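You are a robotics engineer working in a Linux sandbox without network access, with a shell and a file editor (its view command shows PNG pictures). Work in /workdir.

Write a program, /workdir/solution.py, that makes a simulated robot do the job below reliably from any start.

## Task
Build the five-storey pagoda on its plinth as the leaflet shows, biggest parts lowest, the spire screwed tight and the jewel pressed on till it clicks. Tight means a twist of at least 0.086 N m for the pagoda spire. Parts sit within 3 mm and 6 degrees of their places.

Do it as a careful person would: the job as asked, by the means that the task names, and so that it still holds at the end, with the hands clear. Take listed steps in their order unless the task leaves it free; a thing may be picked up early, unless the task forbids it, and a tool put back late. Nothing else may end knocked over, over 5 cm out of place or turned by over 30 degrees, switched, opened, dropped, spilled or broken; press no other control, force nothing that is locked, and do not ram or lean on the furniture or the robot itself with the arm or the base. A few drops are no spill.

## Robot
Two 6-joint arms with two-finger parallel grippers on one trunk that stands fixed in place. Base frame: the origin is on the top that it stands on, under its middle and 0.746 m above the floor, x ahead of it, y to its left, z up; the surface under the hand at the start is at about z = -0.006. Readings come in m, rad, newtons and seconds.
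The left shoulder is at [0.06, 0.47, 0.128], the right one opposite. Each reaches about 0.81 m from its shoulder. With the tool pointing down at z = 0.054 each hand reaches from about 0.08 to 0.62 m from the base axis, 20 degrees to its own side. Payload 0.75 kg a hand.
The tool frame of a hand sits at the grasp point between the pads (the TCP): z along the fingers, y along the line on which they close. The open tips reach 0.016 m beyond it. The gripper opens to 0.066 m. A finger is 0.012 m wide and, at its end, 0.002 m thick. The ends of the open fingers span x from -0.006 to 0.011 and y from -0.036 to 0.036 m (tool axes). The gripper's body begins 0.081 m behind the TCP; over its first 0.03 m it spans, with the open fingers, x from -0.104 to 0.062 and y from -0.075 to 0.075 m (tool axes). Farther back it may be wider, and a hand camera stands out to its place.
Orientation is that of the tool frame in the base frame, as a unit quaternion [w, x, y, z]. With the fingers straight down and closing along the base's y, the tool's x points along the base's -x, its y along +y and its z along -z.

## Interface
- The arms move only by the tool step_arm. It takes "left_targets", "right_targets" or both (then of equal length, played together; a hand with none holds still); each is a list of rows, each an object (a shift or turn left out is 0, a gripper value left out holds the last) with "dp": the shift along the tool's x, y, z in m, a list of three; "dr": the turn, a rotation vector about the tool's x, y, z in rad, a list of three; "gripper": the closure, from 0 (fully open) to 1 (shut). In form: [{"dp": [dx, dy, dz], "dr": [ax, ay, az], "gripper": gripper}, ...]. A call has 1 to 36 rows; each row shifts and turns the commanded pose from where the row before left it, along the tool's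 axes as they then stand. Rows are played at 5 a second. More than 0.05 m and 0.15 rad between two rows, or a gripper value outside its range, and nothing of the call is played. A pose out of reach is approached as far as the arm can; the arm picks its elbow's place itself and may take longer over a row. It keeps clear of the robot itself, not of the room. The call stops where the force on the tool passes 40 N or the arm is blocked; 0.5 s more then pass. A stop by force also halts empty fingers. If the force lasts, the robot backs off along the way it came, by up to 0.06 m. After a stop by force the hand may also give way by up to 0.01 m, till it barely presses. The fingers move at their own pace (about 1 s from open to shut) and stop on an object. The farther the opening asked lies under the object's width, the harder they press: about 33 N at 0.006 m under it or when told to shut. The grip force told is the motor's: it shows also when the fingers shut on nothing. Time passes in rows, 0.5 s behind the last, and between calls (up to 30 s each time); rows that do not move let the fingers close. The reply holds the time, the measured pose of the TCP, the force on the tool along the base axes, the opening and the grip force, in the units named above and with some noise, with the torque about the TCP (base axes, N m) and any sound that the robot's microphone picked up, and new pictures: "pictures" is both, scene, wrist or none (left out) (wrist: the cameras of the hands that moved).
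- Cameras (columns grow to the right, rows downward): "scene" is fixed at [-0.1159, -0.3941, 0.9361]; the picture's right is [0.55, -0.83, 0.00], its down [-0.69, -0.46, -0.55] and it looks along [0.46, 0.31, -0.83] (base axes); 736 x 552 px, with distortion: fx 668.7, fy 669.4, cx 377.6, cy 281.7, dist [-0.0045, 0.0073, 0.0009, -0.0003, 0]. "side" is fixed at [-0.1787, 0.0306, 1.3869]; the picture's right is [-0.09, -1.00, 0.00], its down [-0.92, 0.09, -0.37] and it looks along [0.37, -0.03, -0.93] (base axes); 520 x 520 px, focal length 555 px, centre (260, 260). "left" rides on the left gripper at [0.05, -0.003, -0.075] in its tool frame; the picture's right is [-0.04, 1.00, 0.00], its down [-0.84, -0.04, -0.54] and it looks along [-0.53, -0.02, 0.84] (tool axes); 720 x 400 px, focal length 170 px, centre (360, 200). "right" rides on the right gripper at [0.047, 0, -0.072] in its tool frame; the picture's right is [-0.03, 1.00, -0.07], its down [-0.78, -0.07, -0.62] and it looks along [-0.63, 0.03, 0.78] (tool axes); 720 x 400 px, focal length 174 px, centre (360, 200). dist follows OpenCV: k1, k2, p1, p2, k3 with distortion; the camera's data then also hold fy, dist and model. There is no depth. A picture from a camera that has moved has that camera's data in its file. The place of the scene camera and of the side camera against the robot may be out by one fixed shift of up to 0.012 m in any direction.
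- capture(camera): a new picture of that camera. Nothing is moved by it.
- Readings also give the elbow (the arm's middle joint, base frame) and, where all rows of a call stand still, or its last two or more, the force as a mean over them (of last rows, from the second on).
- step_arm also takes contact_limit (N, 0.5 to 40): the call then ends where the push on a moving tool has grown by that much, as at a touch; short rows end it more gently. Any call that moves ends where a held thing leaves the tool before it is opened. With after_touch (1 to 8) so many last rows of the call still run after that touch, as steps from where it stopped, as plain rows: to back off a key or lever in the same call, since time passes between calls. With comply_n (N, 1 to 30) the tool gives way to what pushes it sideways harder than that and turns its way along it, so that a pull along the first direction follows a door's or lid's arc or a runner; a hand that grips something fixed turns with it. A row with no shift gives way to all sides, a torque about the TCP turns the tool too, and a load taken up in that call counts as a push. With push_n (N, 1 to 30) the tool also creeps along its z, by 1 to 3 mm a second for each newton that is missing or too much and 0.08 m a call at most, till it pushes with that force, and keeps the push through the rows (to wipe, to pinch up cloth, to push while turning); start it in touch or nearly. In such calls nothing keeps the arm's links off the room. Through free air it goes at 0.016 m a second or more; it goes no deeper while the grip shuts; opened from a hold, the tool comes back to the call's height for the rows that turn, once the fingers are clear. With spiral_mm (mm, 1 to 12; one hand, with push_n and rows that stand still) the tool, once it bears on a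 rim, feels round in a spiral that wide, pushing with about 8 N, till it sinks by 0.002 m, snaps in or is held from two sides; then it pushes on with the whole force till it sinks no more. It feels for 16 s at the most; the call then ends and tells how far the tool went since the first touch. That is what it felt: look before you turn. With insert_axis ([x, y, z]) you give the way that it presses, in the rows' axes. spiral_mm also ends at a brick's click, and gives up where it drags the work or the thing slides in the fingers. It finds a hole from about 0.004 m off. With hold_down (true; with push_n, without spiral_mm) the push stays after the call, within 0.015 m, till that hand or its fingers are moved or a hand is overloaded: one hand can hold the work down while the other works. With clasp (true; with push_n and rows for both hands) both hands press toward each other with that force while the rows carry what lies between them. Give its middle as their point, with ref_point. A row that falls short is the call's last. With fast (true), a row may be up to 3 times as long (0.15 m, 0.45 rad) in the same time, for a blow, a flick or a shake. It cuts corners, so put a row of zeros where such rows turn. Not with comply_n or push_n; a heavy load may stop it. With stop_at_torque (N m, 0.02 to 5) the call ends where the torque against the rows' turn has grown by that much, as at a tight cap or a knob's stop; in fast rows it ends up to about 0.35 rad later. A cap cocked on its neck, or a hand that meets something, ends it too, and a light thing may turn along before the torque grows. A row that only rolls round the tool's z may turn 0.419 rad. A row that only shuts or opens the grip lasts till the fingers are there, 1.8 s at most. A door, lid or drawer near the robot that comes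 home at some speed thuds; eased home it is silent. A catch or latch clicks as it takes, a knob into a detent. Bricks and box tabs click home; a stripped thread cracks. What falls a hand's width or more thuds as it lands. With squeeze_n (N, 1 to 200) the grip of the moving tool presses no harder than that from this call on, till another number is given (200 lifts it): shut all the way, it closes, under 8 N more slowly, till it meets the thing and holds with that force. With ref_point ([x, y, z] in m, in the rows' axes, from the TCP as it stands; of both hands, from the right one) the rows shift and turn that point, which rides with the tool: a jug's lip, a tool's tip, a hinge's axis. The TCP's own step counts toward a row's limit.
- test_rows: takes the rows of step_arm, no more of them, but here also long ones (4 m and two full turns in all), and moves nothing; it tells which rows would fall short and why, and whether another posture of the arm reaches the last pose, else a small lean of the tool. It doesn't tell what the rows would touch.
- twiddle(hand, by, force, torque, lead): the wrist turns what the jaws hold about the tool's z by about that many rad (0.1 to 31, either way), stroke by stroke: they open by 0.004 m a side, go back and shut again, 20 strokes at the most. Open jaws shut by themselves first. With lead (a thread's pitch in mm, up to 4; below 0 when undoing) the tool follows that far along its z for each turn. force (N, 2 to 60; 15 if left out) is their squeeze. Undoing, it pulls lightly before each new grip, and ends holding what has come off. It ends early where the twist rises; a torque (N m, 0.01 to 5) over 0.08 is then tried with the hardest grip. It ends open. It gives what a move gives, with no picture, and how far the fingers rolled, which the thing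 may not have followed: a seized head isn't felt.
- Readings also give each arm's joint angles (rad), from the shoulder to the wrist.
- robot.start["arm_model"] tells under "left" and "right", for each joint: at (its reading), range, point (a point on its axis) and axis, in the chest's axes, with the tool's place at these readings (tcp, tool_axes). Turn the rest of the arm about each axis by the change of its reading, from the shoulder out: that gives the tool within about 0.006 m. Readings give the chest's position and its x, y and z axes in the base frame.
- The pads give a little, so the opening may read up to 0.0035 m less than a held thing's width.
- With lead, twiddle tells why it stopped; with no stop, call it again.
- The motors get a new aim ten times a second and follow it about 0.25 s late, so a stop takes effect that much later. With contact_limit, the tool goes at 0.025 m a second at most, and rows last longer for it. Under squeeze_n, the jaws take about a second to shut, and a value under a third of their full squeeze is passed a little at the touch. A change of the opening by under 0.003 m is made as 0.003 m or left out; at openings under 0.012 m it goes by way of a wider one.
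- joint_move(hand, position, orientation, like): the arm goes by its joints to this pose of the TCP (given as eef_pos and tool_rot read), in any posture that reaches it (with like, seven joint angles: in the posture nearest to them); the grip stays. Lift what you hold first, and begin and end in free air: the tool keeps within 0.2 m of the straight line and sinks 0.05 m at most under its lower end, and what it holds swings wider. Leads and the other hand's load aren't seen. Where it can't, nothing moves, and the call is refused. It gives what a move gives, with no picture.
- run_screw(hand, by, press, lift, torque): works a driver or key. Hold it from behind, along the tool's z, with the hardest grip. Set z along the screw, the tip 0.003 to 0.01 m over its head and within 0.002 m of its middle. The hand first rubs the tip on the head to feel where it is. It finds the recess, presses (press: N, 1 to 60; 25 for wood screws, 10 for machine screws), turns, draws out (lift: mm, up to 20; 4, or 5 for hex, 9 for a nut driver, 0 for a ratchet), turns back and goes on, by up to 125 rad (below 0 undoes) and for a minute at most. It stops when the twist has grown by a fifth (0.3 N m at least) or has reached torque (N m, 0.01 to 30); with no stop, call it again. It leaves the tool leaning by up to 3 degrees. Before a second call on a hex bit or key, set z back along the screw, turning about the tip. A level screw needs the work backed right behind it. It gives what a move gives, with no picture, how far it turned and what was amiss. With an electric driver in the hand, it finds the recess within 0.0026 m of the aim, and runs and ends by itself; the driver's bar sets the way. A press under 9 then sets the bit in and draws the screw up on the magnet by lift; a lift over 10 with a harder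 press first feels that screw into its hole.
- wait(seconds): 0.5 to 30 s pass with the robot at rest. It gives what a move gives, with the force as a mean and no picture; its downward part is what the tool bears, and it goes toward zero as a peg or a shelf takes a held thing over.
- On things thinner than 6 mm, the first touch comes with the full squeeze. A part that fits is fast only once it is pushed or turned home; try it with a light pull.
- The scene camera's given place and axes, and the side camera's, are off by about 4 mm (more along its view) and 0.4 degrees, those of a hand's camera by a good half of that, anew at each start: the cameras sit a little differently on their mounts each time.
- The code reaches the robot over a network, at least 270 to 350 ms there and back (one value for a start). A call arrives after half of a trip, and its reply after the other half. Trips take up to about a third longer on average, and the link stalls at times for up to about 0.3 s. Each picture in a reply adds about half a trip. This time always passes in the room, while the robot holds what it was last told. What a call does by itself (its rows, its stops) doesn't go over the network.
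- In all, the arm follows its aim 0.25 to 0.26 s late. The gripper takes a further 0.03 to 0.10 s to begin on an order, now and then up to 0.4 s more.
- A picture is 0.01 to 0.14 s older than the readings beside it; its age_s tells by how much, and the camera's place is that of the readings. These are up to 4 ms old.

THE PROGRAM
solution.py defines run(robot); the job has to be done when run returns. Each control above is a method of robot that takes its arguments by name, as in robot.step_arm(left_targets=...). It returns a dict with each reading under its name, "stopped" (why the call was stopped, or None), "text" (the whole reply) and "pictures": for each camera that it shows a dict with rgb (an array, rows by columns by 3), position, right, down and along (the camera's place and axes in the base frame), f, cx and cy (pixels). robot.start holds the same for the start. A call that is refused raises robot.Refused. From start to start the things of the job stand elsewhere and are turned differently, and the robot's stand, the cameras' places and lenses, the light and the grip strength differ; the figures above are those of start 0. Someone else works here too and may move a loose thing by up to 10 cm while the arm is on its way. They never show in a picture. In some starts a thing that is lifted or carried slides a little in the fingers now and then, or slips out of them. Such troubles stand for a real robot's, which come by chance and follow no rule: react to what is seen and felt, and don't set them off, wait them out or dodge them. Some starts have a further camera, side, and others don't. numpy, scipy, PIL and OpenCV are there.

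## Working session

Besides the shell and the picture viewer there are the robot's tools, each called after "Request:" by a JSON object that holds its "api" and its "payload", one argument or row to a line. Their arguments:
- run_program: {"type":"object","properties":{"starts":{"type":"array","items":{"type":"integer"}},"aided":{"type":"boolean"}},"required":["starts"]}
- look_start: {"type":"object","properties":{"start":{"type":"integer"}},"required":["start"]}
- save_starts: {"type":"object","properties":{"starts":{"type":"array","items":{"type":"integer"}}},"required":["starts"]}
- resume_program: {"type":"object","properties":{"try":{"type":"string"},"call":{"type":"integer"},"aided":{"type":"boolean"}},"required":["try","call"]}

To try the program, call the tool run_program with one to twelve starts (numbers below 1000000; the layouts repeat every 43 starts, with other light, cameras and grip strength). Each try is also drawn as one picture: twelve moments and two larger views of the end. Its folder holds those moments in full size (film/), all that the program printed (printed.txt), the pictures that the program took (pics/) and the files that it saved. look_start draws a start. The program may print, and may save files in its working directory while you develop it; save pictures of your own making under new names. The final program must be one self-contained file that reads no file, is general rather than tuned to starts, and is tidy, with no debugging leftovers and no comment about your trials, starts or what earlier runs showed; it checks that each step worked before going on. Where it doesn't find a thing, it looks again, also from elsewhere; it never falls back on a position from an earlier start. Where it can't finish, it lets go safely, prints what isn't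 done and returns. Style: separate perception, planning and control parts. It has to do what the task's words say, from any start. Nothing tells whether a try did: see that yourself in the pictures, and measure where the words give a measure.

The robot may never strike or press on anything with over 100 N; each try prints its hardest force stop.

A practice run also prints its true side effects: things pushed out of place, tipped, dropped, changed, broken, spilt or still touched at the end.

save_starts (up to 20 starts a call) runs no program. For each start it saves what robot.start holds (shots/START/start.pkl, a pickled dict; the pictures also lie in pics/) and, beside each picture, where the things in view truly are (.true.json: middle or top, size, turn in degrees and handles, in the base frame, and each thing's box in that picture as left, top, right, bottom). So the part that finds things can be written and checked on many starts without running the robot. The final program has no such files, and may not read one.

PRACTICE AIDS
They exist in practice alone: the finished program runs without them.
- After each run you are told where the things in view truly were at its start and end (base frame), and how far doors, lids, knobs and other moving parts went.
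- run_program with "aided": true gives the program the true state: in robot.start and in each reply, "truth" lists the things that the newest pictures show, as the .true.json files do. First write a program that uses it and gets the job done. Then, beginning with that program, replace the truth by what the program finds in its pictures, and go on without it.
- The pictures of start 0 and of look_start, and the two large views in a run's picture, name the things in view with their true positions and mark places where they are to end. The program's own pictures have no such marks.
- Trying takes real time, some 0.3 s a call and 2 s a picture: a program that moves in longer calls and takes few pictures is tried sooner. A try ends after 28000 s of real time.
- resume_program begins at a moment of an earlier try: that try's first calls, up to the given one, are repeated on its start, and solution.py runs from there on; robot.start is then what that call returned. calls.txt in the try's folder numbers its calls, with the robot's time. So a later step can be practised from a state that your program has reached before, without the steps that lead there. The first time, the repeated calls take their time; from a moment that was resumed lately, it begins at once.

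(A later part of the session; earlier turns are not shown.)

```bash
cd /workdir && cat src/30_estimate.py src/35_sight.py
```

```text
# ======================================================================================================
# Perception: one filter over the kit's scale, the arms' reading errors and the parts' poses
# ======================================================================================================

GROUND_CELL = 0.002
GROUND = np.moveaxis(np.mgrid[-0.1:0.66:GROUND_CELL, -0.62:0.62:GROUND_CELL], 0, -1)


class Filter:
    """An extended Kalman filter over named vectors and poses. A pose's error is a twist in its own axes."""

    def __init__(self, sizes):
        ends = np.cumsum(list(sizes.values()))
        self.slots = {key: slice(end - size, end) for (key, size), end in zip(sizes.items(), ends)}
        self.values, self.cov = {}, np.zeros((ends[-1], ends[-1]))

    def select(self, key):
        return np.eye(len(self.cov))[self.slots[key]]

    def put(self, key, value, own, slopes=None):
        """Sets a quantity. Its error follows the others' by `slopes` and has the covariance `own` on top."""
        slot = self.slots[key]
        slopes = 0 * self.select(key) if slopes is None else slopes
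        shared = slopes @ self.cov
        self.cov[slot], self.cov[:, slot] = shared, shared.T
        self.cov[slot, slot] = shared @ slopes.T + own
        self.values[key] = value

    def doubt(self, slopes):
        return slopes @ self.cov @ slopes.T

    def update(self, slopes, information, pull):
        gain = self.cov @ slopes.T @ np.linalg.inv(np.eye(len(pull)) + information @ self.doubt(slopes))
        step = gain @ pull
        self.cov = self.cov - gain @ information @ slopes @ self.cov
        carry = np.eye(len(step))
        for key, value in self.values.items():
            slot = self.slots[key]
            if value.ndim == 2:
                self.values[key] = value @ twist(step[slot])
                carry[slot, slot] = adjoint(inverse(twist(step[slot])))
            else:
                self.values[key] = value + step[slot]
        self.cov = carry @ (self.cov + self.cov.T) @ carry.T / 2


class Estimate:
    """Where the hands, their cameras and the parts truly are."""

    ERRORS = {"offset": [0.02, 0.01, 0.015, 0.04, 0.03, 0.04], "base": [0.005] * 3 + [0.004, 0.004, 1e-4]}

    def __init__(self, start):
        sizes = {"scale": 1, **{part: 6 for part in PARTS}}
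        for hand in HANDS:
            sizes.update({(hand, name): len(sd) for name, sd in self.ERRORS.items()})
            sizes.update({(hand, "mount"): 6, (hand, "play"): 6})
        self.filter = Filter(sizes)
        self.values = self.filter.values
        self.links = {hand: Linkage(start, hand) for hand in HANDS}
        self.joints, self.gaps, self.holders, self.tower = {}, {}, {}, []
        self.fixtures = {hand: (ARM_FOOT, shift(link.foot * [1, 1, 0])) for hand, link in self.links.items()}
        self.fixtures["mast"] = MAST, np.eye(4)
        self.felt = np.zeros(GROUND.shape[:2], bool)
        self.filter.put("scale", np.array([1.02]), np.array([[0.03 ** 2]]))
        self.read(start)
        for hand in HANDS:
            for name, sd in self.ERRORS.items():
                self.filter.put((hand, name), np.zeros(len(sd)), np.diag(sd) ** 2)
            shot = start["pictures"][hand]
            camera = frame_of_axes([shot["right"], shot["down"], shot["along"]], shot["position"])
            mount = inverse(self.links[hand].forward(self.joints[hand])) @ camera
            self.filter.put((hand, "mount"), mount, spread([1.5, 1.5, 3], 0.25))

    def read(self, reply):
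        for hand in HANDS:
            joints = self.links[hand].read(reply)
            kept = np.exp(-2 * norm(joints - self.joints[hand])) if hand in self.joints else 0
            key = hand, "play"  # what the error model misses; it fades as the posture changes
            self.filter.put(key, kept * self.values.get(key, np.zeros(6)), (1 - kept ** 2) * spread(0.35, 0.12),
                            kept * self.filter.select(key))
            self.joints[hand], self.gaps[hand] = joints, reply[f"{hand}_finger_gap"]

    @property
    def scale(self):
        return self.values["scale"][0]

    @property
    def sized(self):
        return np.diag([self.scale] * 3 + [1])

    @property
    def table(self):
        return self.values[PLINTH][2, 3] if PLINTH in self.values else 0.0

    @property
    def boards(self):
        """The ground cells that a board covers: its felt and the rim round that."""
        return binary_dilation(binary_erosion(self.felt, iterations=2), iterations=4)

    def held_by(self, hand):
        return next((part for part, holder in self.holders.items() if holder == hand), None)

    def known(self):
        return [part for part in PARTS if part in self.values]

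    def tool_and_slopes(self, hand, joints=None):
        joints, select = self.joints[hand] if joints is None else joints, self.filter.select
        pose, by_joint = self.links[hand].jacobian(joints + self.values[hand, "offset"])
        slopes = by_joint @ select((hand, "offset"))
        slopes += adjoint(inverse(pose)) @ select((hand, "base"))
        return (twist(self.values[hand, "base"]) @ pose @ twist(self.values[hand, "play"]),
                slopes + select((hand, "play")))

    def pose_and_slopes(self, key):
        """The pose in the base frame of a part or a camera mount, and how its error follows the state's."""
        own, slopes = self.values[key], self.filter.select(key)
        hand = self.holders.get(key) if key in PARTS else key[0]
        if hand is None:
            return own, slopes
        tool, tool_slopes = self.tool_and_slopes(hand)
        return tool @ own, slopes + adjoint(inverse(own)) @ tool_slopes

    def tool(self, hand, joints=None):
        return self.tool_and_slopes(hand, joints)[0]

    def pose(self, key):
        return self.pose_and_slopes(key)[0]

    def middle(self, part):
        return apply(self.pose(part), part.shape.middle * self.scale)

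    def camera(self, hand):
        return self.pose((hand, "mount"))

    def joints_for(self, hand, tool):
        """The readings at which the hand truly stands at `tool`, or None."""
        goal = inverse(twist(self.values[hand, "base"])) @ tool @ inverse(twist(self.values[hand, "play"]))
        true = self.links[hand].solve(goal)
        return None if true is None else true - self.values[hand, "offset"]

    def sighting(self, hand, part):
        """The pose in which a hand's camera should see a part, and how its error follows the state's."""
        camera, camera_slopes = self.pose_and_slopes((hand, "mount"))
        pose, slopes = self.pose_and_slopes(part)
        seen = inverse(camera) @ pose
        slopes = slopes - adjoint(inverse(seen)) @ camera_slopes
        slopes[:3] += inverse(seen)[:3, 3:] / self.scale @ self.filter.select("scale")
        return seen, slopes

    def weigh(self, fit, slopes, noise):
        """Softens a fit's evidence by the noise of the shape models. Gives it with its surprise (chi squared)."""
        soften = np.linalg.inv(np.eye(6) + fit.information @ noise)
        information, pull = soften @ fit.information, soften @ fit.pull
        doubt = self.filter.doubt(slopes) + 1e-3 * noise
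        tight, loose = (np.linalg.inv(information + np.linalg.inv(cov)) for cov in (doubt, doubt + spread(5, 10)))
        return information, pull, pull @ (loose - tight) @ pull

    def locate(self, part, pose):
        """Notes a newly found part. The plinth stands level on the table and begins the tower."""
        self.holders.pop(part, None)
        if part is PLINTH:
            level = frame(turn(Z * heading(pose[:, 0])), [*pose[:2, 3], self.table])
            self.filter.put(part, level, spread([50, 50, 10], [0.1, 0.1, 30]))
            self.tower = [part]
        else:
            self.filter.put(part, pose, spread(10, 15))

    def loosen(self, part, own):
        self.filter.put(part, self.values[part], own, self.filter.select(part))

    def unsettle(self, part):
        if part in self.tower:
            self.shake_tower(slide=50)
        else:
            self.loosen(part, spread(10, 15))

    def forget(self, part):
        self.holders.pop(part, None)
        self.values.pop(part, None)

    def attach(self, part, hand, in_hand, own):
        self.filter.put(part, in_hand, own)
        self.holders[part] = hand

    def release(self, part, own):
        pose, slopes = self.pose_and_slopes(part)
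        self.holders.pop(part)
        self.filter.put(part, pose, own, slopes)

    def stack(self, part, relative, own):
        """Notes that a part now sits on the tower, at the pose `relative` to the part under it."""
        pose, slopes = self.pose_and_slopes(self.tower[-1])
        self.holders.pop(part, None)
        self.filter.put(part, pose @ relative, own, adjoint(inverse(relative)) @ slopes)
        self.tower.append(part)

    def shake_tower(self, slide=1.0, wind=0.5):
        """Allows for the tower having slid as a whole under a touch, and for the play in each of its joints."""
        for level, base in enumerate(self.tower):
            push = sum(self.filter.select(part).T @ adjoint(inverse(self.values[part]) @ self.values[base])
                       for part in self.tower[level:])
            own = (spread([0.15, 0.15, 0.02], [0.03, 0.03, wind]) if level
                   else spread([slide, slide, 0.02], [0.01, 0.01, slide]))
            self.filter.cov += push @ own @ push.T

    def winding(self, part):
        """How far a square part of the tower is turned against the plinth."""
        return wrap(heading(self.pose(part)[:, 0]) - heading(self.pose(PLINTH)[:, 0]), np.pi / 2)

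    def wind_tower(self, top):
        """Expects the tower to be wound evenly within its play, with the top roof at the angle `top`."""
        squares = [part for part in self.tower if not part.round]
        for part, share in zip(squares, np.linspace(0, 1, len(squares))):
            self.values[part] = self.values[part] @ spin(Z * (top * share - self.winding(part)))
        self.shake_tower(wind=0.8)

    def seat(self, yaw=0.0):
        """Where the next part belongs: on the tower's top, square with the plinth but for `yaw`."""
        top = self.tower[-1]
        return frame(turn(Z * (heading(self.pose(PLINTH)[:, 0]) + (0 if top.round else self.winding(top)) + yaw)),
                     apply(self.pose(top), Z * top.seat * self.scale))
# ======================================================================================================
# Perception: following and finding the parts in the hand cameras' pictures
# ======================================================================================================

FINGER_COLOUR, STONE_COLOUR = np.array([30.4, 28.7, 26.8]), np.array([146.0, 146.0, 146.0])
GOOD_FIT = 0.6


def lattice(count):
    """Points that fill the square from -1 to 1."""
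    return np.array(list(itertools.product(np.linspace(-1, 1, count), repeat=2)))


def resting_poses(part, tumbled):
    """The ways in which a part can rest on a level surface, with its middle over the origin."""
    turns = [turn(Z * yaw * DEG) for yaw in range(0, 1 if part.round else 90, 10)]
    if part.round or (tumbled and part.kind == "storey"):
        turns += [turn(Z * yaw * DEG) @ turn(Y * np.pi / 2) for yaw in range(0, 360, 15)]
    return [frame(rotation, [*-(rotation @ part.shape.middle)[:2], -(part.shape.points @ rotation[2]).min()])
            for rotation in turns]


class Sight:
    """One picture of a hand camera, read against the estimate as it stands."""

    def __init__(self, estimate, hand, picture):
        self.estimate, self.hand, self.picture = estimate, hand, picture
        self.seen = {}

    def things(self, but=()):
        """What stands in front of the camera, as (shape, pose) in its axes."""
        estimate, back = self.estimate, inverse(self.estimate.camera(self.hand))
        return ([(make_fingers(estimate.gaps[hand]), back @ estimate.tool(hand)) for hand in HANDS]
                + [(shape, back @ pose) for shape, pose in estimate.fixtures.values()]
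                + [(part.shape, back @ estimate.pose(part) @ estimate.sized)
                   for part in estimate.known() if part not in but])

    def colours_of(self, material):
        pixels = (lattice(120) + 1) / 2 * (self.picture.size - 1)
        shown = (self.picture.cast(self.things(), pixels)[1] == material).reshape(120, 120)
        return self.picture.colours(pixels.reshape(120, 120, 2))[binary_erosion(shown)]

    def fit_fingers(self):
        """Learns from the fingers' outline how the camera sits on the hand."""
        estimate, key = self.estimate, (self.hand, "mount")
        slopes = -adjoint(estimate.values[key]) @ estimate.filter.select(key)
        fit = self.picture.fit(make_fingers(estimate.gaps[self.hand]), inverse(estimate.values[key]),
                               2 * estimate.filter.doubt(slopes) + spread(0.5, 0.05))
        if fit and fit.quality > GOOD_FIT:
            estimate.filter.update(slopes, *estimate.weigh(fit, slopes, spread(0.3, 0.2))[:2])

    def fit(self, part, start, doubt, others):
        fit = self.picture.fit(part.shape, start, doubt, others, self.estimate.scale)
        return fit if fit and fit.quality > GOOD_FIT and fit.count > (20 if part is JEWEL else 45) else None

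    def absorb(self, part, fit, may_have_moved=True):
        """Feeds the filter with a fit. A fit far off the estimate is dropped, or shows a move."""
        estimate = self.estimate
        expected, slopes = estimate.sighting(self.hand, part)
        gap = inverse(expected) @ fit.pose
        back = adjoint(frame(gap[:3, :3]))
        information = back @ fit.information @ back.T
        fit = fit._replace(information=information, pull=back @ fit.pull + information @ untwist(gap))
        to_camera = inverse(fit.pose)[:3, 3]
        blur = (0.1 * MM + 0.0012 * norm(to_camera)) * (1.5 if part.round else 1)
        lean = blur / part.shape.radius / DEG
        about_middle = adjoint(shift(part.shape.middle))
        noise = about_middle @ spread(blur / MM, [lean, lean, 90 if part.round else lean]) @ about_middle.T
        noise[:3, :3] += np.outer(to_camera, to_camera) * (blur / part.shape.radius) ** 2
        information, pull, surprise = estimate.weigh(fit, slopes, noise)
        if surprise > 30:
            if fit.quality < 0.7 or not may_have_moved:
                return
            estimate.unsettle(part)
            slopes = estimate.sighting(self.hand, part)[1]
        estimate.filter.update(slopes, information, pull)
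        self.seen[part] = fit.quality, surprise

    def follow(self, part, may_have_moved):
        """Looks for a part where it is expected."""
        expected, slopes = self.estimate.sighting(self.hand, part)
        middle = apply(expected, part.shape.middle)
        if (norm(middle) > min(0.45, 0.1 + 10 * part.shape.radius)
                or not self.picture.contains(self.picture.project(middle))):
            return
        others, about_middle = self.things([part]), adjoint(shift(part.shape.middle))
        for slack in [spread(0.7, 1.5), spread(4, 10)][:1 + may_have_moved]:
            doubt = 2 * self.estimate.filter.doubt(slopes) + about_middle @ slack @ about_middle.T
            fit = self.fit(part, expected, doubt, others)
            if fit:
                self.absorb(part, fit, may_have_moved)
                return

    def follow_all(self, focus=()):
        eye = self.estimate.camera(self.hand)[:3, 3]
        for part in sorted(self.estimate.known(),
                           key=lambda part: norm(self.estimate.pose(part)[:3, 3] - eye) / part.shape.radius):
            self.follow(part, part in focus)

    def ground_view(self, height, but=()):
        """The picture laid onto the ground cells at some height: their colours, and which of them it shows
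        with no known thing in the way."""
        camera = self.estimate.camera(self.hand)
        places = np.dstack([GROUND, np.full(GROUND.shape[:2], height)])
        seen = apply(inverse(camera), places)
        pixels = self.picture.project(seen)
        free = (self.picture.contains(pixels, 2) & (seen[..., 2] > 0.02)
                & (norm(GROUND - camera[:2, 3], axis=2) < min(0.3, 1.3 * (camera[2, 3] - height))))
        free[free] = np.isinf(self.picture.cast(self.things(but), pixels[free])[0])
        return self.picture.colours(pixels), binary_erosion(free, iterations=2)

    def map_boards(self):
        colours, free = self.ground_view(self.estimate.table + BOARD_HEIGHT)
        self.estimate.felt[free] = likeness(colours[free], 0)[:, FELT] > 0.5

    def table_warmths(self):
        colours, free = self.ground_view(self.estimate.table)
        suits = likeness(colours[free], 0)
        return warmth_of(colours[free][suits[:, [RED, FELT, PAPER, ROBOT]].max(1, initial=0) < 0.3])

    def spots(self, part, but=()):
        """Places that look like this kind of part and that no known thing explains, best first."""
        height = self.level_of(part) + (0.005 if part.round else 0.02)
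        colours, free = self.ground_view(height, but)
        suits = likeness(colours[free], self.picture.table_warmth)

        def share(material, blur):
            image = np.zeros(free.shape, np.float32)
            image[free] = suits[:, material]
            return gaussian_filter(image, blur / GROUND_CELL)

        if part is PLINTH:
            response = 1.5 * (1.4 * share(STONE, 0.027) - 0.9 * share(STONE, 0.009)) * share(WOOD, 0.009)
        else:
            response = share(BRASS if part.round else RED, 0.0045 if part is JEWEL else 0.014)
        peaks = (response == maximum_filter(response, 13)) & (response > 0.12)
        return [np.r_[place, height] for place in GROUND[peaks][np.argsort(-response[peaks])][:8]]

    def level_of(self, part):
        """About how high a part's foot is: in the tower, or else on the table or on a board."""
        if part in self.estimate.tower:
            return self.estimate.pose(part)[2, 3]
        return self.estimate.table + (0 if part is PLINTH else 0.6 * BOARD_HEIGHT)

    def match(self, part, pose, others, reach):
        """Slides a part's silhouette over the picture to where its colours suit best: (score, pose there)."""
        picture, back = self.picture, inverse(self.estimate.camera(self.hand))
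        seen = back @ pose @ self.estimate.sized
        corners = picture.project(apply(seen, part.bulk.points))
        pixels = corners.min(0) + (lattice(24) + 1) / 2 * np.ptp(corners, axis=0)
        material = picture.cast([(part.shape, seen)], pixels)[1]
        shown = (material != ROOM) & picture.contains(pixels) & np.isinf(picture.cast(others, pixels)[0])
        slides = np.c_[lattice(15), np.zeros(225)] * reach
        middles = picture.project(apply(back, apply(pose, part.shape.middle) + slides))
        suits = picture.suits_at(pixels[shown] + (middles - middles[112])[:, None], material[shown])
        weights = np.where(np.isin(material[shown], (TILE, STONE)), 0.25, 1)
        scores = (suits - 0.4) @ weights * np.prod(np.ptp(corners, axis=0))
        return scores.max(), shift(slides[scores.argmax()]) @ pose

    def recognise(self, spot, parts, but=()):
        """Which of the parts lies at a spot: (part, fit), or None."""
        estimate, others = self.estimate, self.things(but)
        camera, camera_slopes = estimate.pose_and_slopes((self.hand, "mount"))
        level, findings = self.level_of(parts[0]), []
        for part in parts:
            matches = [(0, shift([*spot[:2], level]) @ pose) for pose in resting_poses(part, len(parts) == 1)]
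            for reach, kept in (0.032 if part is SPIRE else 0.012, 8), (0.004, 6 if part is JEWEL else 2):
                matches = sorted((self.match(part, pose, others[:2], reach) for _, pose in matches),
                                 key=lambda entry: -entry[0])[:kept]
            for score, pose in matches:
                start, back = inverse(camera) @ pose, adjoint(frame(pose[:3, :3].T, part.shape.middle))
                doubt = (back @ spread(4, [4, 4, 10]) @ back.T
                         + estimate.filter.doubt(adjoint(inverse(start)) @ camera_slopes) / 4)
                fit = self.fit(part, start, doubt, others) if score > 0 else None
                if fit:
                    found = camera @ fit.pose
                    lowest = apply(found @ estimate.sized, part.shape.points)[:, 2].min()
                    foot = (lowest + found[2, 3]) / 2 if found[2, 2] > 0.9 else lowest
                    leeway = 0.004 + np.sqrt(np.trace(doubt[:3, :3]) - 3 * 0.004 ** 2)
                    findings.append((fit.count * (fit.quality - 0.5), (foot - level) / leeway, part, fit))
        if not findings:
            return None
        kind = max(findings, key=lambda entry: entry[0])[2].kind
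        _, off, part, fit = max((entry for entry in findings if entry[2].kind == kind),
                                key=lambda entry: entry[3].quality - 0.03 * entry[1] ** 2)
        return (part, fit) if abs(off) < 3 and fit.quality > 0.7 else None

    def search(self, parts, doubted=()):
        """Looks for parts, all of one look, at the spots that no known thing explains but the doubted ones."""
        estimate = self.estimate
        for spot in self.spots(parts[0], doubted):
            wanted = [part for part in parts if part not in self.seen]
            finding = wanted and self.recognise(spot, wanted, doubted)
            if finding:
                part, fit = finding
                found = estimate.camera(self.hand) @ fit.pose
                if any(norm(estimate.middle(other) - apply(found, part.shape.middle)) < 0.015 for other in self.seen):
                    continue
                if part in estimate.tower:
                    yaw = heading((inverse(found) @ estimate.pose(part))[:, 0])
                    fit = self.fit(part, fit.pose @ spin(Z * (yaw - wrap(yaw, np.pi / 2))), spread(1, 1),
                                   self.things(doubted))
                else:
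                    estimate.locate(part, found)
                if fit:
                    self.absorb(part, fit)

    def leaflet_votes(self, stands):
        """How well the picture suits the leaflet at each stand (x, y, yaw): paper inside its rim, none outside."""
        across, up = np.linspace(-0.19, 0.19, 8), np.linspace(0.15, 0.9, 4)
        marks = np.array(box(across, (0.04, 0.3), (1,)) + box((-0.195, 0.195), up, (1,))
                         + box(across, (-0.06,), (-1,)) + box((-0.23, 0.23), up - 0.1, (-1,)))
        flat = stands[:, :2] @ [[1], [1j]] + np.exp(1j * stands[:, 2:]) * (0.186 * marks[:, 1] + 1j * marks[:, 0])
        heights = self.estimate.table + 0.265 * marks[:, 1].clip(0) + 0 * flat.real
        seen = apply(inverse(self.estimate.camera(self.hand)), np.stack([flat.real, flat.imag, heights], -1))
        pixels = self.picture.project(seen)
        shown = self.picture.contains(pixels) * (1 - self.picture.suits_at(pixels, ROBOT))
        return (shown * (self.picture.suits_at(pixels, PAPER) - 0.45)) @ marks[:, 2]
```

```bash
cd /workdir && cat src/40_plan.py src/50_control.py dev/job0.py dev/rig.py dev/du.py
```

```text
# ======================================================================================================
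# Planning: clearances, routes and grips
# ======================================================================================================

FULL_GAP = 0.066
JOINT_LEVERS = np.array([0.5, 0.5, 0.45, 0.3, 0.3, 0.25])  # turn a joint's angle into a length of way
TWIST_LEVERS = np.array([1, 1, 1, 0.15, 0.15, 0.15])
TIP_CORNERS = np.array([[-0.001, 0, 0.0165], [0.009, 0, 0.0165]])
GAZE = unit(np.array([-0.12, 0, 1]))  # from a hand camera to the middle of what the fingers leave open
PALM = Shape([(box((-45, 64), (-79, 79), (-150, -78)), ROBOT), (box((-125, -45), (-45, 45), (-160, -76)), ROBOT)])


def leeway(side_mm, up_mm, tilt_deg, yaw_deg):
    return np.array([side_mm * MM, side_mm * MM, up_mm * MM, tilt_deg * DEG, tilt_deg * DEG, yaw_deg * DEG])


def pointing(yaw, tilt=0.0):
    """The tool's axes with the fingers down, then tilted toward the heading `yaw`, away from the camera."""
    return turn(Z * yaw) @ turn(Y * (np.pi - tilt))


@functools.lru_cache(maxsize=64)
def skin(shape):
    """Points all over a shape."""
    spacing = np.clip(shape.radius / 10, 0.004, 0.02)
    points = [np.linspace(a, b, int(norm(b - a) / spacing) + 2) for a, b, _ in shape.edges]
    lines = [np.arange(low, high, 1.5 * spacing) for low, high in zip(shape.points.min(0), shape.points.max(0))]
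    grid = np.array(box(*lines))
    return np.vstack([*points, grid[np.abs(shape.distance(grid) + spacing / 2) < spacing / 2]])


class Surroundings:
    """What one arm has to keep clear of, as a cloud of points over the table."""

    def __init__(self, estimate, hand, but=()):
        self.estimate, self.hand, self.link = estimate, hand, estimate.links[hand]
        other = HANDS[hand == "left"]
        elbow, _, wrist, _ = estimate.links[other].chain(estimate.joints[other])[1][2:]
        things = [*estimate.fixtures.values(), (PALM, estimate.tool(other)),
                  (make_fingers(FULL_GAP), estimate.tool(other))]
        things += [(part.bulk, estimate.pose(part) @ estimate.sized) for part in estimate.known()
                   if part not in but and estimate.holders.get(part) != hand]
        self.cloud = np.vstack([apply(pose, skin(shape)) for shape, pose in things] + [np.linspace(elbow, wrist, 20)])

    def reach(self, tool):
        """Joint angles for a pose of the tool, well inside the arm's range, or None."""
        joints = self.estimate.joints_for(self.hand, tool)
        low = np.maximum(self.link.limits[:, 0] + 0.1, [-2.2, -1.3, 0.5, -2.4, 0.25, -9])
        high = np.minimum(self.link.limits[:, 1] - 0.1, [2.2, 9, 2.8, 2.4, 9, 9])
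        return joints if joints is not None and ((joints > low) & (joints < high)).all() else None

    def clearance(self, joints, gap, load=None):
        """The least distance to anything of the arm, its fingers and a load, given as (part, pose in the hand)."""
        estimate = self.estimate
        tool, pivots, _ = self.link.chain(joints + estimate.values[self.hand, "offset"])
        tool = twist(estimate.values[self.hand, "base"]) @ tool
        bodies = [(PALM, tool), (make_fingers(round(gap, 3)), tool)]
        if load:
            bodies.append((load[0].bulk, tool @ load[1] @ estimate.sized))
        least = min(0.04, apply(tool, PALM.points)[:, 2].min() - estimate.table - 0.008)
        for shape, pose in bodies:
            near = self.cloud[norm(self.cloud - apply(pose, shape.middle), axis=1) < shape.radius + 0.04]
            if len(near):
                least = min(least, shape.distance(apply(np.linalg.inv(pose), near)).min())
        for first, last in (pivots[2], pivots[4]), (pivots[4], apply(tool, -0.14 * Z)):
            near = self.cloud[self.cloud[:, 2] > min(first[2], last[2]) - 0.08] - first
            along = np.clip(near @ unit(last - first), 0, norm(last - first))
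            least = norm(near - along[:, None] * unit(last - first), axis=1).min(initial=least + 0.04) - 0.04
        return least

    def route(self, goal, gap, load=None):
        """Joint angles to pass on the way to `goal`: the shortest clear way of a few, else the clearest."""
        start = self.estimate.joints[self.hand]
        ends = self.clearance(start, gap, load), self.clearance(goal, gap, load)
        paths = [np.array([start, *out, *back[::-1], goal])
                 for out in self.escapes(start) for back in self.escapes(goal)]
        best = -np.inf, None
        for path in sorted(paths, key=lambda path: norm(np.diff(path, axis=0) * JOINT_LEVERS, axis=1).sum()):
            marks = np.r_[0, np.cumsum(norm(np.diff(path, axis=0) * JOINT_LEVERS, axis=1) + 1e-9)]
            spare = np.inf
            for gone in np.arange(0.01, marks[-1], 0.02):
                wanted = min(0.025, ends[0] + 0.1 * gone - 0.003, ends[1] + 0.1 * (marks[-1] - gone) - 0.003)
                joints = np.array([np.interp(gone, marks, column) for column in path.T])
                lowest = self.link.forward(joints)[2, 3] - self.estimate.table - 0.04
                over_table = lowest + max(0, 0.06 - 0.5 * min(gone, marks[-1] - gone)) - (0.04 if load else 0)
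                spare = min(spare, self.clearance(joints, gap, load) - wanted, over_table)
                if spare < best[0]:
                    break
            best = max(best, (spare, path[1:]), key=lambda entry: entry[0])
            if spare > 0:
                break
        return best[1] if best[0] > -0.015 else None

    def escapes(self, joints):
        """Ways out of a posture: none, straight up, and up and then back toward the shoulder."""
        tool, ways = self.estimate.tool(self.hand, joints), [[]]
        inward = unit((self.link.shoulder - tool[:3, 3]) * [1, 1, 0])
        for up, back in itertools.product((0.02, 0.06, 0.12, 0.2, 0.3), (0, 0.06, 0.15, -0.1)):
            way = [self.reach(shift(Z * min(up, 0.04)) @ tool), self.reach(shift(Z * up + inward * back) @ tool)]
            if way[1] is not None:
                ways.append([stop for stop in way if stop is not None])
        return ways

    def viewpoint(self, target, distance, yaw, tilt, lowest=0.11):
        """Joint angles from which the camera sees a target, as near to the given yaw and tilt as can be."""
        eye = self.estimate.values[self.hand, "mount"][:3, 3]
        changes = sorted(box(range(-180, 180, 15), range(-30, 70, 10)), key=lambda c: abs(c[0]) + 2 * abs(c[1]))
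        for more_yaw, more_tilt in np.array(changes) * DEG:
            tool = frame(pointing(yaw + more_yaw, tilt + more_tilt), target) @ shift(-eye - distance * GAZE)
            joints = self.reach(tool) if tool[2, 3] > self.estimate.table + lowest else None
            if joints is not None and self.clearance(joints, FULL_GAP) > 0.02:
                return joints
        return None


def grip_on(part, scale, yaw, tilt):
    """The tool's pose in a part's axes when the pads take its `hold` stretch as low down as they can."""
    grip = frame(pointing(yaw, tilt)) @ shift(-np.array([0.003, 0, 0.013 if part.kind == "roof" else 0.006]))
    spare = 0.5 * MM if part.kind == "roof" else 3 * MM
    return shift(Z * (part.hold_low * scale + spare - apply(grip, TIP_CORNERS)[:, 2].min())) @ grip
# ======================================================================================================
# Control
# ======================================================================================================

class Setback(Exception):
    """A step did not work out."""


def timing(length, pace):
    """How far along a way each row gets, speeding up to `pace` metres a row and slowing down again."""
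    for count in itertools.count(2):
        steps = np.minimum(pace, 0.003 + 0.007 * np.minimum(np.arange(count), np.arange(count)[::-1]))
        if steps.sum() >= length:
            return np.cumsum(steps) * length / steps.sum()


class Arm:
    """Drives one arm. Rows move a commanded pose, which each joint follows only across a band of slack."""

    HALF_SLACK = np.array([3.2, 10, 4.5, 1.5, 2, 2]) * 1e-3
    FRICTION = np.array([0.07, 0.4, 0.38, 0.04, 0.06, 0.04])  # N m, as it shows in the force readings
    STIFFNESS = np.array([85, 300, 230, 85, 200, 20])  # N m a radian
    ROW_LIMITS = 0.049, 0.149
    SHIFT_SCATTER, TURN_SCATTER = 0.3 * MM, 3e-3  # of where a call lands; the second only if its rows turn

    def __init__(self, robot, estimate, hand):
        self.robot, self.estimate, self.hand = robot, estimate, hand
        self.link = estimate.links[hand]
        self.command = self.link.forward(self.joints)
        self.slack = self.HALF_SLACK.copy()
        self.slack_cov = np.array([np.diag([0.01, 0.25 * half]) ** 2 for half in self.slack])  # middle, half width
        self.random = np.random.default_rng(0)
        self.lift, self.sounds = 0.0, ""

    @property
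    def joints(self):
        return self.estimate.joints[self.hand]

    @property
    def tool(self):
        return self.estimate.tool(self.hand)

    @property
    def gap(self):
        return self.estimate.gaps[self.hand]

    @property
    def bearing(self):
        """How hard something pushes the tool up, beyond what the joints' friction can account for."""
        pose, slopes = self.link.jacobian(self.joints)
        return self.lift - np.abs(np.linalg.solve(slopes, np.r_[pose[2, :3], 0, 0, 0])) @ self.FRICTION

    def call(self, rows, **options):
        try:
            reply = self.robot.step_arm(**{f"{self.hand}_targets": rows}, **options)
        except self.robot.Refused as refusal:
            raise Setback(f"a move was refused ({refusal})") from refusal
        self.estimate.read(reply)
        self.lift = reply[f"{self.hand}_ft_force"][2]
        self.sounds += reply.get("heard") or ""
        reply["cut short"] = bool(reply["stopped"]) or "out of reach" in reply["text"]
        if reply["cut short"]:
            self.anchor()
        return reply

    def anchor(self):
        """After a call that was cut short, the command stands about where the arm does."""
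        self.command = self.link.forward(self.joints)
        self.slack_cov[:, 0, 0] = 0.01 ** 2

    def lead(self):
        """How far the command is ahead of each joint, and the joints' answer to a twist of the tool."""
        pose, slopes = self.link.jacobian(self.joints)
        answer = np.linalg.inv(slopes)
        return answer @ untwist(inverse(pose) @ self.command), answer

    def play(self, poses, free=True, **options):
        """Commands a list of poses, one for each row. A move through free air teaches the slack."""
        before, rows = self.joints, []
        for pose in poses:
            count = int(max(norm(untwist(inverse(self.command) @ pose).reshape(2, 3), axis=1) / self.ROW_LIMITS)) + 1
            for left in range(count, 0, -1):
                step = (untwist(inverse(self.command) @ pose) / left).round(4)
                self.command = self.command @ twist(step)
                rows.append({"dp": step[:3].tolist(), "dr": step[3:].tolist()})
        for first in range(0, len(rows), 36):
            reply = self.call(rows[first:first + 36], **options)
            if reply["cut short"]:
                return reply
        if free and self.bearing < 2.5:
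            self.learn(self.joints - before, free, any(any(row["dr"]) for row in rows))
        return reply

    def learn(self, moved, ways, turned):
        """A joint that was dragged has come to rest at the trailing edge of its band."""
        lead, answer = self.lead()
        if ways is True:
            ways = np.where(np.abs(moved) > 0.0012, np.sign(moved), np.sign(lead) * (np.abs(lead) > self.slack))
        scatter = (answer ** 2 @ np.repeat([self.SHIFT_SCATTER, self.TURN_SCATTER * turned], 3) ** 2) + 0.0005 ** 2
        self.slack_cov += np.diag([0.004, 0.001]) ** 2 * min(1, moved @ moved + 0.01)
        middles = np.zeros(6)
        for i in np.flatnonzero(ways):
            slope = np.array([-1, ways[i]])
            gain = self.slack_cov[i] @ slope / (slope @ self.slack_cov[i] @ slope + scatter[i])
            middles[i], growth = gain * (lead[i] - ways[i] * self.slack[i])
            self.slack[i] = np.clip(self.slack[i] + growth, 0.3 * self.HALF_SLACK[i], 2 * self.HALF_SLACK[i])
            self.slack_cov[i] -= np.outer(gain, slope @ self.slack_cov[i])
        self.command = self.command @ twist(np.linalg.solve(answer, middles))

    def follow(self, path, pace, free=True, **options):
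        """Goes through a list of joint angles at about `pace` metres a row, easing in and out."""
        before = self.joints
        path = np.array([before, *path])
        marks = np.r_[0, np.cumsum(norm(np.diff(path, axis=0) * JOINT_LEVERS, axis=1) + 1e-9)]
        targets = np.array([np.interp(timing(marks[-1], pace), marks, column) for column in path.T]).T
        changes = np.diff(np.vstack([before, targets]), axis=0)
        ways = np.sign(changes) * (np.ptp(path, axis=0) > 0.0015)
        return self.play([self.link.forward(aim) for aim in targets + ways * self.slack],
                         free and tuple(ways[-1]), **options)

    def glide(self, goal, pace, **options):
        """Takes the tool along a straight line, as far as the arm reaches."""
        start, path = self.tool, [self.joints]
        count = int(norm(untwist(inverse(start) @ goal) * TWIST_LEVERS) / 0.01) + 1
        for share in np.arange(1, count + 1) / count:
            joints = self.estimate.joints_for(self.hand, between(start, goal, share))
            if joints is None or not self.link.allows(joints, 0.02) or np.abs(joints - path[-1]).max() > 1:
                break
            path.append(joints)
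        return self.follow(path, pace, **options)

    def miss(self, goal, carried):
        """How far a frame that rides on the tool is from where the goal would put it, along the base axes."""
        now = self.tool @ carried
        return adjoint(frame(now[:3, :3])) @ untwist(inverse(now) @ goal @ carried)

    def nudge(self, goal, carried, leeway, free=True):
        """One small shift without a turn: the one that the slack model expects to land nearest to the goal."""
        lead, answer = self.lead()
        miss = self.miss(goal, carried) / leeway
        slopes = (adjoint(frame((self.tool @ carried)[:3, :3]) @ inverse(carried)) @ np.linalg.inv(answer)
                  / leeway[:, None])
        chance = self.random.normal(size=(12, 15))
        chance = np.vstack([chance, -chance])
        bands = np.einsum("jab,njb->nja", np.linalg.cholesky(self.slack_cov), chance[:, 3:].reshape(-1, 6, 2))
        slack, best = np.abs(self.slack + bands[..., 1]), np.zeros((1, 3))
        lead = np.clip(lead + bands[..., 0], -slack, slack) + chance[:, :3] * self.SHIFT_SCATTER @ answer[:, :3].T
        for width in 0.008, 0.003, 0.001, 0.0004:
            steps = (best + width * self.random.normal(size=(1000 // len(best), *best.shape))).reshape(-1, 3)
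            leads = lead + (steps @ answer[:, :3].T)[:, None]
            left = miss - (leads - np.clip(leads, -slack, slack)) @ slopes.T
            best = steps[np.argsort((left ** 2).mean((1, 2)) + 200 * (steps ** 2).sum(1))[:10]]
        return self.play([self.command @ shift(best[0] * share) for share in (0.6, 1)], free)

    def settle(self, goal, leeway, carried=np.eye(4), tries=5):
        """Corrects until a frame that rides on the tool is within `leeway` (a twist in base axes), or is borne."""
        for _ in range(tries):
            miss = self.miss(goal, carried) / leeway
            if max(norm(miss[:3]), norm(miss[3:])) < 1 or self.bearing > 2.5:
                return
            if norm(miss[3:]) < 1:
                self.nudge(goal, carried, leeway)
            else:
                self.glide(goal, 0.005)

    def lower(self, goal, carried, lowest, step):
        """Goes straight down over a goal, step by step, till something bears the tool or it is at the height
        `lowest`. Gives the height over the goal that is left."""
        height = -self.miss(goal, carried)[2]
        for _ in range(int((height - lowest) / step) + 8):
            if height < lowest:
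                break
            aim = shift(Z * max(lowest - 0.002, height - step)) @ goal
            reply = self.nudge(aim, carried, leeway(0.5, 0.8, 1.2, 1.2), free=False)
            before, height = height, -self.miss(goal, carried)[2]
            if reply["cut short"] or self.bearing > (1.8 if before - height < 0.7 * MM else 6):
                break
        return height

    def press(self, goal, carried, more):
        """Presses down harder by `more` newtons, and stays over the goal while the joints give."""
        slopes = adjoint(frame((self.tool @ carried)[:3, :3]) @ inverse(carried)) @ self.link.jacobian(self.joints)[1]
        change = (0.8 * np.linalg.solve(slopes, self.miss(goal, carried) * [1, 1, 0, 1, 1, 1])
                  - more * slopes[2] / self.STIFFNESS)
        aim = self.link.solve(self.command)
        return self.play([self.link.forward(aim + change * share) for share in (0.5, 1)], free=False)

    def open_to(self, gap):
        return self.call([{"gripper": float(np.clip(1 - gap / FULL_GAP, 0, 1))}])
from rig import *
class Job:
    def __init__(s,robot):
        s.robot=robot; s.estimate=E=Estimate(robot.start); s.arms={h:Arm(robot,E,h) for h in HANDS}; s.gains={}; s.warm={h:.5 for h in HANDS}; s.shots=[]
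        s.stands=np.array(box(np.arange(.3,.72,.012),np.arange(-.3,.3,.02),np.arange(-30,31,4)*DEG)); s.votes=np.zeros(len(s.stands))
        for h in HANDS:
            f=Sight(E,h,Picture(robot.start['pictures'][h])).colours_of(FINGER); s.gains[h]=FINGER_COLOUR/f[f.sum(1)<np.percentile(f.sum(1),60)].mean(0)
    def say(s,*a): print(' ',*a,file=s.robot.f,flush=True); print(s.robot.n,*a,file=open('say.txt','a'))
    def look(s,h,focus=(),follow=True):
        r=s.arms[h].call([{}],pictures='wrist'); S=Sight(s.estimate,h,Picture(r['pictures'][h],s.gains[h],s.warm[h]))
        pickle.dump((s.estimate,h,r['pictures'][h],s.gains[h],s.warm[h],focus),open('v%03d.pk'%s.robot.n,'wb'))
        if follow: S.follow_all(focus); s.say('look',h[0],' '.join('%s:%d/%d'%(short(p),q*10,c) for p,(q,c) in S.seen.items()))
        cv2.imwrite('v%03d.png'%s.robot.n,draw(S.picture,S.things(),2)[:560,:,::-1])
        return S
    def load(s,h): return next(((p,s.estimate.values[p]) for p,k in s.estimate.holders.items() if k==h),None)
    def travel(s,h,q):
        A=s.arms[h]; path=Surroundings(s.estimate,h).route(q,A.gap,s.load(h)); r=A.follow(path,0.018 if s.load(h) else 0.022); assert not r['cut short']
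    def park(s,h):
        L=s.estimate.links[h]; s.travel(h,L.solve(frame(pointing(0),L.shoulder+[.24,0,.14])))
    def radial(s,h,p): return heading(p-s.estimate.links[h].shoulder)
    def view(s,h,target,dist,yaw,tilt,lowest=.11,**k):
        q=Surroundings(s.estimate,h).viewpoint(np.array(target),dist,yaw,tilt,lowest); s.travel(h,q); return s.look(h,**k)
    def vote(s,S):
        s.votes+=S.leaflet_votes(s.stands); x,y,a=s.stands[s.votes.argmax()]; s.estimate.fixtures['leaflet']=LEAFLET,frame(turn(Z*a),[x,y,s.estimate.table]); s.say('leaflet',x+.096*np.cos(a),y+.096*np.sin(a),a/DEG-90,s.votes.max())
    def survey(s):
        E=s.estimate
        for h in HANDS: s.park(h)
        for h,sg in (('left',1),('right',-1)):
            for x in (.28,.18,.38):
                S=s.view(h,[x,sg*.08,0],.3,0,10*DEG,follow=False); S.fit_fingers(); S.search([PLINTH],True)
                if PLINTH in S.seen: break
            s.gains[h]=s.gains[h]*(lambda c:c/c.mean()**.6)(STONE_COLOUR/np.median(S.colours_of(STONE),0))
            for yaw,tilt,d in ((-50,15,.2),(50,15,.2),(0,40,.26)):
                p=E.middle(PLINTH); S=s.view(h,p,d,s.radial(h,p)+yaw*DEG,tilt*DEG); S.fit_fingers()
                if PLINTH not in S.seen: S.search([PLINTH],True)
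                s.votes+=S.leaflet_votes(s.stands)
            for x in (.24,.08,.38,.5):
                S=s.view(h,[x,sg*.28,0],.29,0,0); s.vote(S)
                for g in (STOREYS+ROOFS,[SPIRE],[JEWEL]):
                    if any(p not in E.values for p in g) and (g[0] is not JEWEL or SPIRE in E.values): S.search(g)
            s.park(h)
        s.report()
    def report(s,parts=None):
        E=s.estimate; s.say('scale %.3f'%E.scale,*['%s%s %.1f/%d;'%(short(p),((E.middle(p)-s.robot.T[tname(p)]['centre'])*1000).round(1),angle(E.pose(p)[:3,2],Z)/DEG,s.robot.T[tname(p)]['tilt']) for p in parts or E.known() if tname(p) in s.robot.T])
    def seat(s,k):
        E=s.estimate; b=E.tower[-1]; P=E.pose(b); return frame(turn(Z*(heading(P[:,0])+k*np.pi/2)),apply(P,Z*b.seat*E.scale))
    def plan(s,part,tilts=(0,15,30,45)):
        E=s.estimate; best=[]
        for h in HANDS:
            U=Surroundings(E,h,[part]); V=Surroundings(E,h,[part]+E.tower)
            for t,j,k in box(tilts,range(4),range(4)):
                g=grip_on(part,E.scale,j*np.pi/2,t*DEG); a=E.pose(part)@g; b=s.seat(k)@g; qs=[U.reach(x) for x in (a,shift(Z*.05)@a,b,shift(Z*.045)@b)]
                if any(q is None for q in qs): continue
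                c=min(U.clearance(qs[0],min(.066,part.hold_width+.014)),V.clearance(qs[2],.066))
                if c>.003: best.append((t/30+sum(abs(q[3])*.3+abs(q[5])*.2 for q in qs)/4+.003/c,h,g,k,t))
        return min(best,key=lambda b:b[0])[1:]
    def pick(s,part,h,g,squeeze=200):
        E=s.estimate; A=s.arms[h]; A.open_to(min(.066,part.hold_width*E.scale+.016))
        s.travel(h,E.joints_for(h,shift(Z*.05)@E.pose(part)@g)); S=s.look(h,[part]); assert part in S.seen
        up=shift(Z*.014); A.glide(up@E.pose(part)@g,.008); A.settle(up@E.pose(part)@g,leeway(1.5,3,1,1),tries=3); s.look(h,[part])
        A.glide(shift(Z*.002)@E.pose(part)@g,.004); ok=A.settle(E.pose(part)@g,leeway(1,1,1.2,1.5),tries=5); s.say('at grip',ok,A.miss(E.pose(part)@g,np.eye(4))*1000)
        ih=inverse(A.tool)@E.pose(part); r=A.open_to(0,squeeze_n=squeeze); s.say('gap',A.gap*1000,part.hold_width*E.scale*1000,r[h+'_grip_force'])
        d=untwist(ih@g); d[[1,3,5]]=0; ih=twist(d)@inverse(g); B=adjoint(g); E.attach(part,h,ih,B@spread([.5,.3,.5],[1,1.5,.7])@B.T)
        A.glide(shift(Z*.05)@A.tool,.006); s.look(h,[part]); s.say('in hand',untwist(E.values[part]@g)*1000,d*1000,A.gap*1000); s.report([part])
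    def place(s,part,h,k,off=(0,0,0)):
        E=s.estimate; A=s.arms[h]; b=E.tower[-1]; peg=max(apply(E.pose(p),Z*p.height*E.scale)[2] for p in E.tower)-s.seat(k)[2,3]
        goal=lambda z,o=np.zeros(3): shift(Z*z+o+np.array(off)*MM)@s.seat(k)@inverse(E.values[part])
        away=-unit(goal(0)[:3,0]*[1,1,0])
        for d in (part.width/2+.01,.02,0):
            q=Surroundings(E,h).reach(goal(peg+.02,away*d))
            if q is not None: break
        s.travel(h,q); s.look(h,[part,b])
        A.glide(goal(peg+.012),.008); A.glide(goal(peg+.005),.004); A.settle(goal(peg+.004),leeway(1,2,.6,.6),E.values[part],5); s.look(h,[part])
        s.lower(h,part,goal,peg)
        A.open_to(min(.066,A.gap+.012)); E.shake_tower(); E.stack(part,frame(turn(Z*k*np.pi/2),Z*b.seat*E.scale),spread(.3,.5))
        A.glide(shift(Z*.045)@A.tool,.006); s.look(h,[part]); s.report([part,PLINTH]); s.say(*[(s.robot.T[tname(p)]['centre'],s.robot.T[tname(p)]['yaw']) for p in (PLINTH,part)])
    def lower(s,h,part,goal,peg):
        E=s.estimate; A=s.arms[h]; miss=lambda: -A.miss(goal(0),E.values[part])
        lw=leeway(.5,1.5,.9,.9); ok=A.settle(goal(peg+.002),lw,E.values[part],5); s.say('hover',ok,miss()*1000,'peg',peg*1000); s.report([part,E.tower[-1]])
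        f0=s.robot.last[h+'_ft_force'][2]; offs=[np.zeros(3)]*2+[turn(Z*a*DEG)@X*r*MM for r in (1.3,2.4) for a in range(0,360,60)]; o=0
        for i in range(30):
            z=miss()[2]; inn=z<peg-.004
            r=A.nudge(goal(max(-.0015,z-(.006 if inn else .002)),offs[o]),E.values[part],leeway(.5,.8,1.2,1.2),free=bool(z>peg+.001)); m=miss(); f=r[h+'_ft_force'][2]-f0; s.say('down',o,m*1000,r[h+'_ft_force'])
            if m[2]<0 or (f>2 and m[2]<.002): break
            if f>1.8 and z-m[2]<.0007: o=min(o+1,len(offs)-1)
        s.look(h,[part]); s.report([part,E.tower[-1]]); s.say('miss',miss()*1000)
    def rgrip(s,part,height,tilt,depth): return shift(Z*height*s.estimate.scale)@frame(pointing(0,tilt))@shift(-np.array([.004,0,depth]))
    def level(s,part):
        P=s.estimate.pose(part); y=unit(cross(Z,P[:3,2])); return frame(np.c_[cross(y,P[:3,2]),y,P[:3,2]],P[:3,3])
KK=np.array([85,300,230,85,200,20.])
def press(A,goal,carried,dF):
    pose,Jc=A.link.jacobian(A.joints); B=adjoint(frame((A.tool@carried)[:3,:3])@inverse(carried))@Jc
    m=A.miss(goal,carried)*[1,1,0,1,1,1]; c=A.link.solve(A.command); c2=c+.8*np.linalg.solve(B,m)-B[2]*dF/KK
    return A.play([A.link.forward(c+(c2-c)*u) for u in (.5,1)],False),c2-A.joints,B[2]
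import sys,os,pickle,time; sys.path[:0]=['/workdir/dev']
from du import *
class Proxy:
    "counts calls, keeps truth"
    def __init__(s,robot): s.r=robot; s.start=robot.start; s.Refused=robot.Refused; s.n=0; s.T={t['name']:t for t in robot.start.get('truth',[])}; s.f=open('trace.txt','a')
    def __getstate__(s): return dict(n=s.n,T=s.T)
    def __setstate__(s,d): s.__dict__.update(d)
    def __getattr__(s,k):
        if k.startswith('_') or k=='r': raise AttributeError(k)
        def f(**kw):
            t0=time.time(); r=getattr(s.r,k)(**kw); t1=time.time(); tt='[%.1f+%.1f]'%(t0-s.__dict__.get('t',t0),t1-t0); s.t=t1; s.n+=1; s.T.update({t['name']:t for t in r.get('truth',[])}); s.last=r
            ex={a:b for a,b in r.items() if not a.startswith(('left_','right_','chest')) and 'joints allow' not in a and a not in ('text','truth','pictures','time_s') and b is not None}
            h=kw.get('hand') or ('left' if 'left_targets' in kw else 'right')
            print(s.n,tt,r.get('time_s'),k[:4],h[0],len(kw.get(h+'_targets',[])),{a:b for a,b in kw.items() if 'targets' not in a},*[r.get(h+x) for x in ('_eef_pos','_ft_force','_wrist_torque','_finger_gap','_grip_force')],ex,file=s.f,flush=True); s.ex=ex
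            return r
        return f
def keep(name,px,*obj): pickle.dump((px,obj),open(name+'.ck','wb')); print('CK',name,px.n)
def restore(path,robot):
    px,obj=pickle.load(open('/workdir/runs/'+path+'.ck','rb')); n,T=px.n,px.T; px.__init__(robot); px.n=n; px.T={**T,**px.T}; return (px,*obj)
import sys,os; os.environ['OMP_NUM_THREADS']=os.environ['OPENBLAS_NUM_THREADS']='1'; sys.path[:0]=['/workdir','/workdir/dev']
from lib import *; import lib
from tools_sheet import load,truth,save,grid,zoom,rd,crop
import pickle,time,glob
np.set_printoptions(precision=2,suppress=True,linewidth=200)
def tname(p): return {'plinth':'pagoda plinth','spire':'pagoda spire','jewel':'spire jewel'}.get(p.name) or p.name.replace(' ',' pagoda ')
BY={p.name:p for p in PARTS}
def draw(pic,things,z=2,only=None,cols=None):
    im=zoom(np.clip(pic.rgb,0,255).astype(np.uint8),z)
    for i,(s,M) in enumerate(things):
        if only is not None and i not in only: continue
        o=pic.outline(s,M,things[:i]+things[i+1:],3/z)
        u=np.round((pic.project(apply(M,o.points))+0.5)*z-0.5).astype(int)
        im[u[:,1],u[:,0]]=cols[i] if cols else (0,255,0)
    return im
def campose(p): return frame_of_axes([p['right'],p['down'],p['along']],p['position'])
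def tpose(t,part,s):
    R=turn(Z*t['yaw']*DEG); return frame(R,np.array(t['centre'])-[0,0,part.height*s/2])
def short(p): return p.kind[:2]+(str((STOREYS+ROOFS).index(p)%5) if p.kind in('storey','roof') else '')
def shot(S,p,size=220,pose=None):
    E=S.estimate; M=(inverse(E.camera(S.hand))@E.pose(p) if pose is None else pose)@E.sized; pic=S.picture
    u=pic.project(apply(M,p.shape.points)); c=(u.min(0)+u.max(0))/2; w=min(400,np.ptp(u,axis=0).max()*1.3+10); z=size/w
    im=cv2.warpAffine(np.clip(pic.rgb,0,255).astype(np.uint8),np.c_[np.eye(2)*z,size/2-c*z],(size,size),flags=cv2.INTER_CUBIC)
    o=pic.outline(p.shape,M,S.things([p]),4/z); v=np.clip(((pic.project(apply(M,o.points))-c)*z+size/2).round().astype(int),0,size-1); im[v[:,1],v[:,0]]=(0,255,0)
    cv2.putText(im,short(p)+' %.2f/%d'%S.seen.get(p,(0,0)),(2,12),0,.45,(255,255,0)); return im
import copyreg
def _part(n): return BY[n]
copyreg.pickle(Part,lambda p:(_part,(p.name,)))
```

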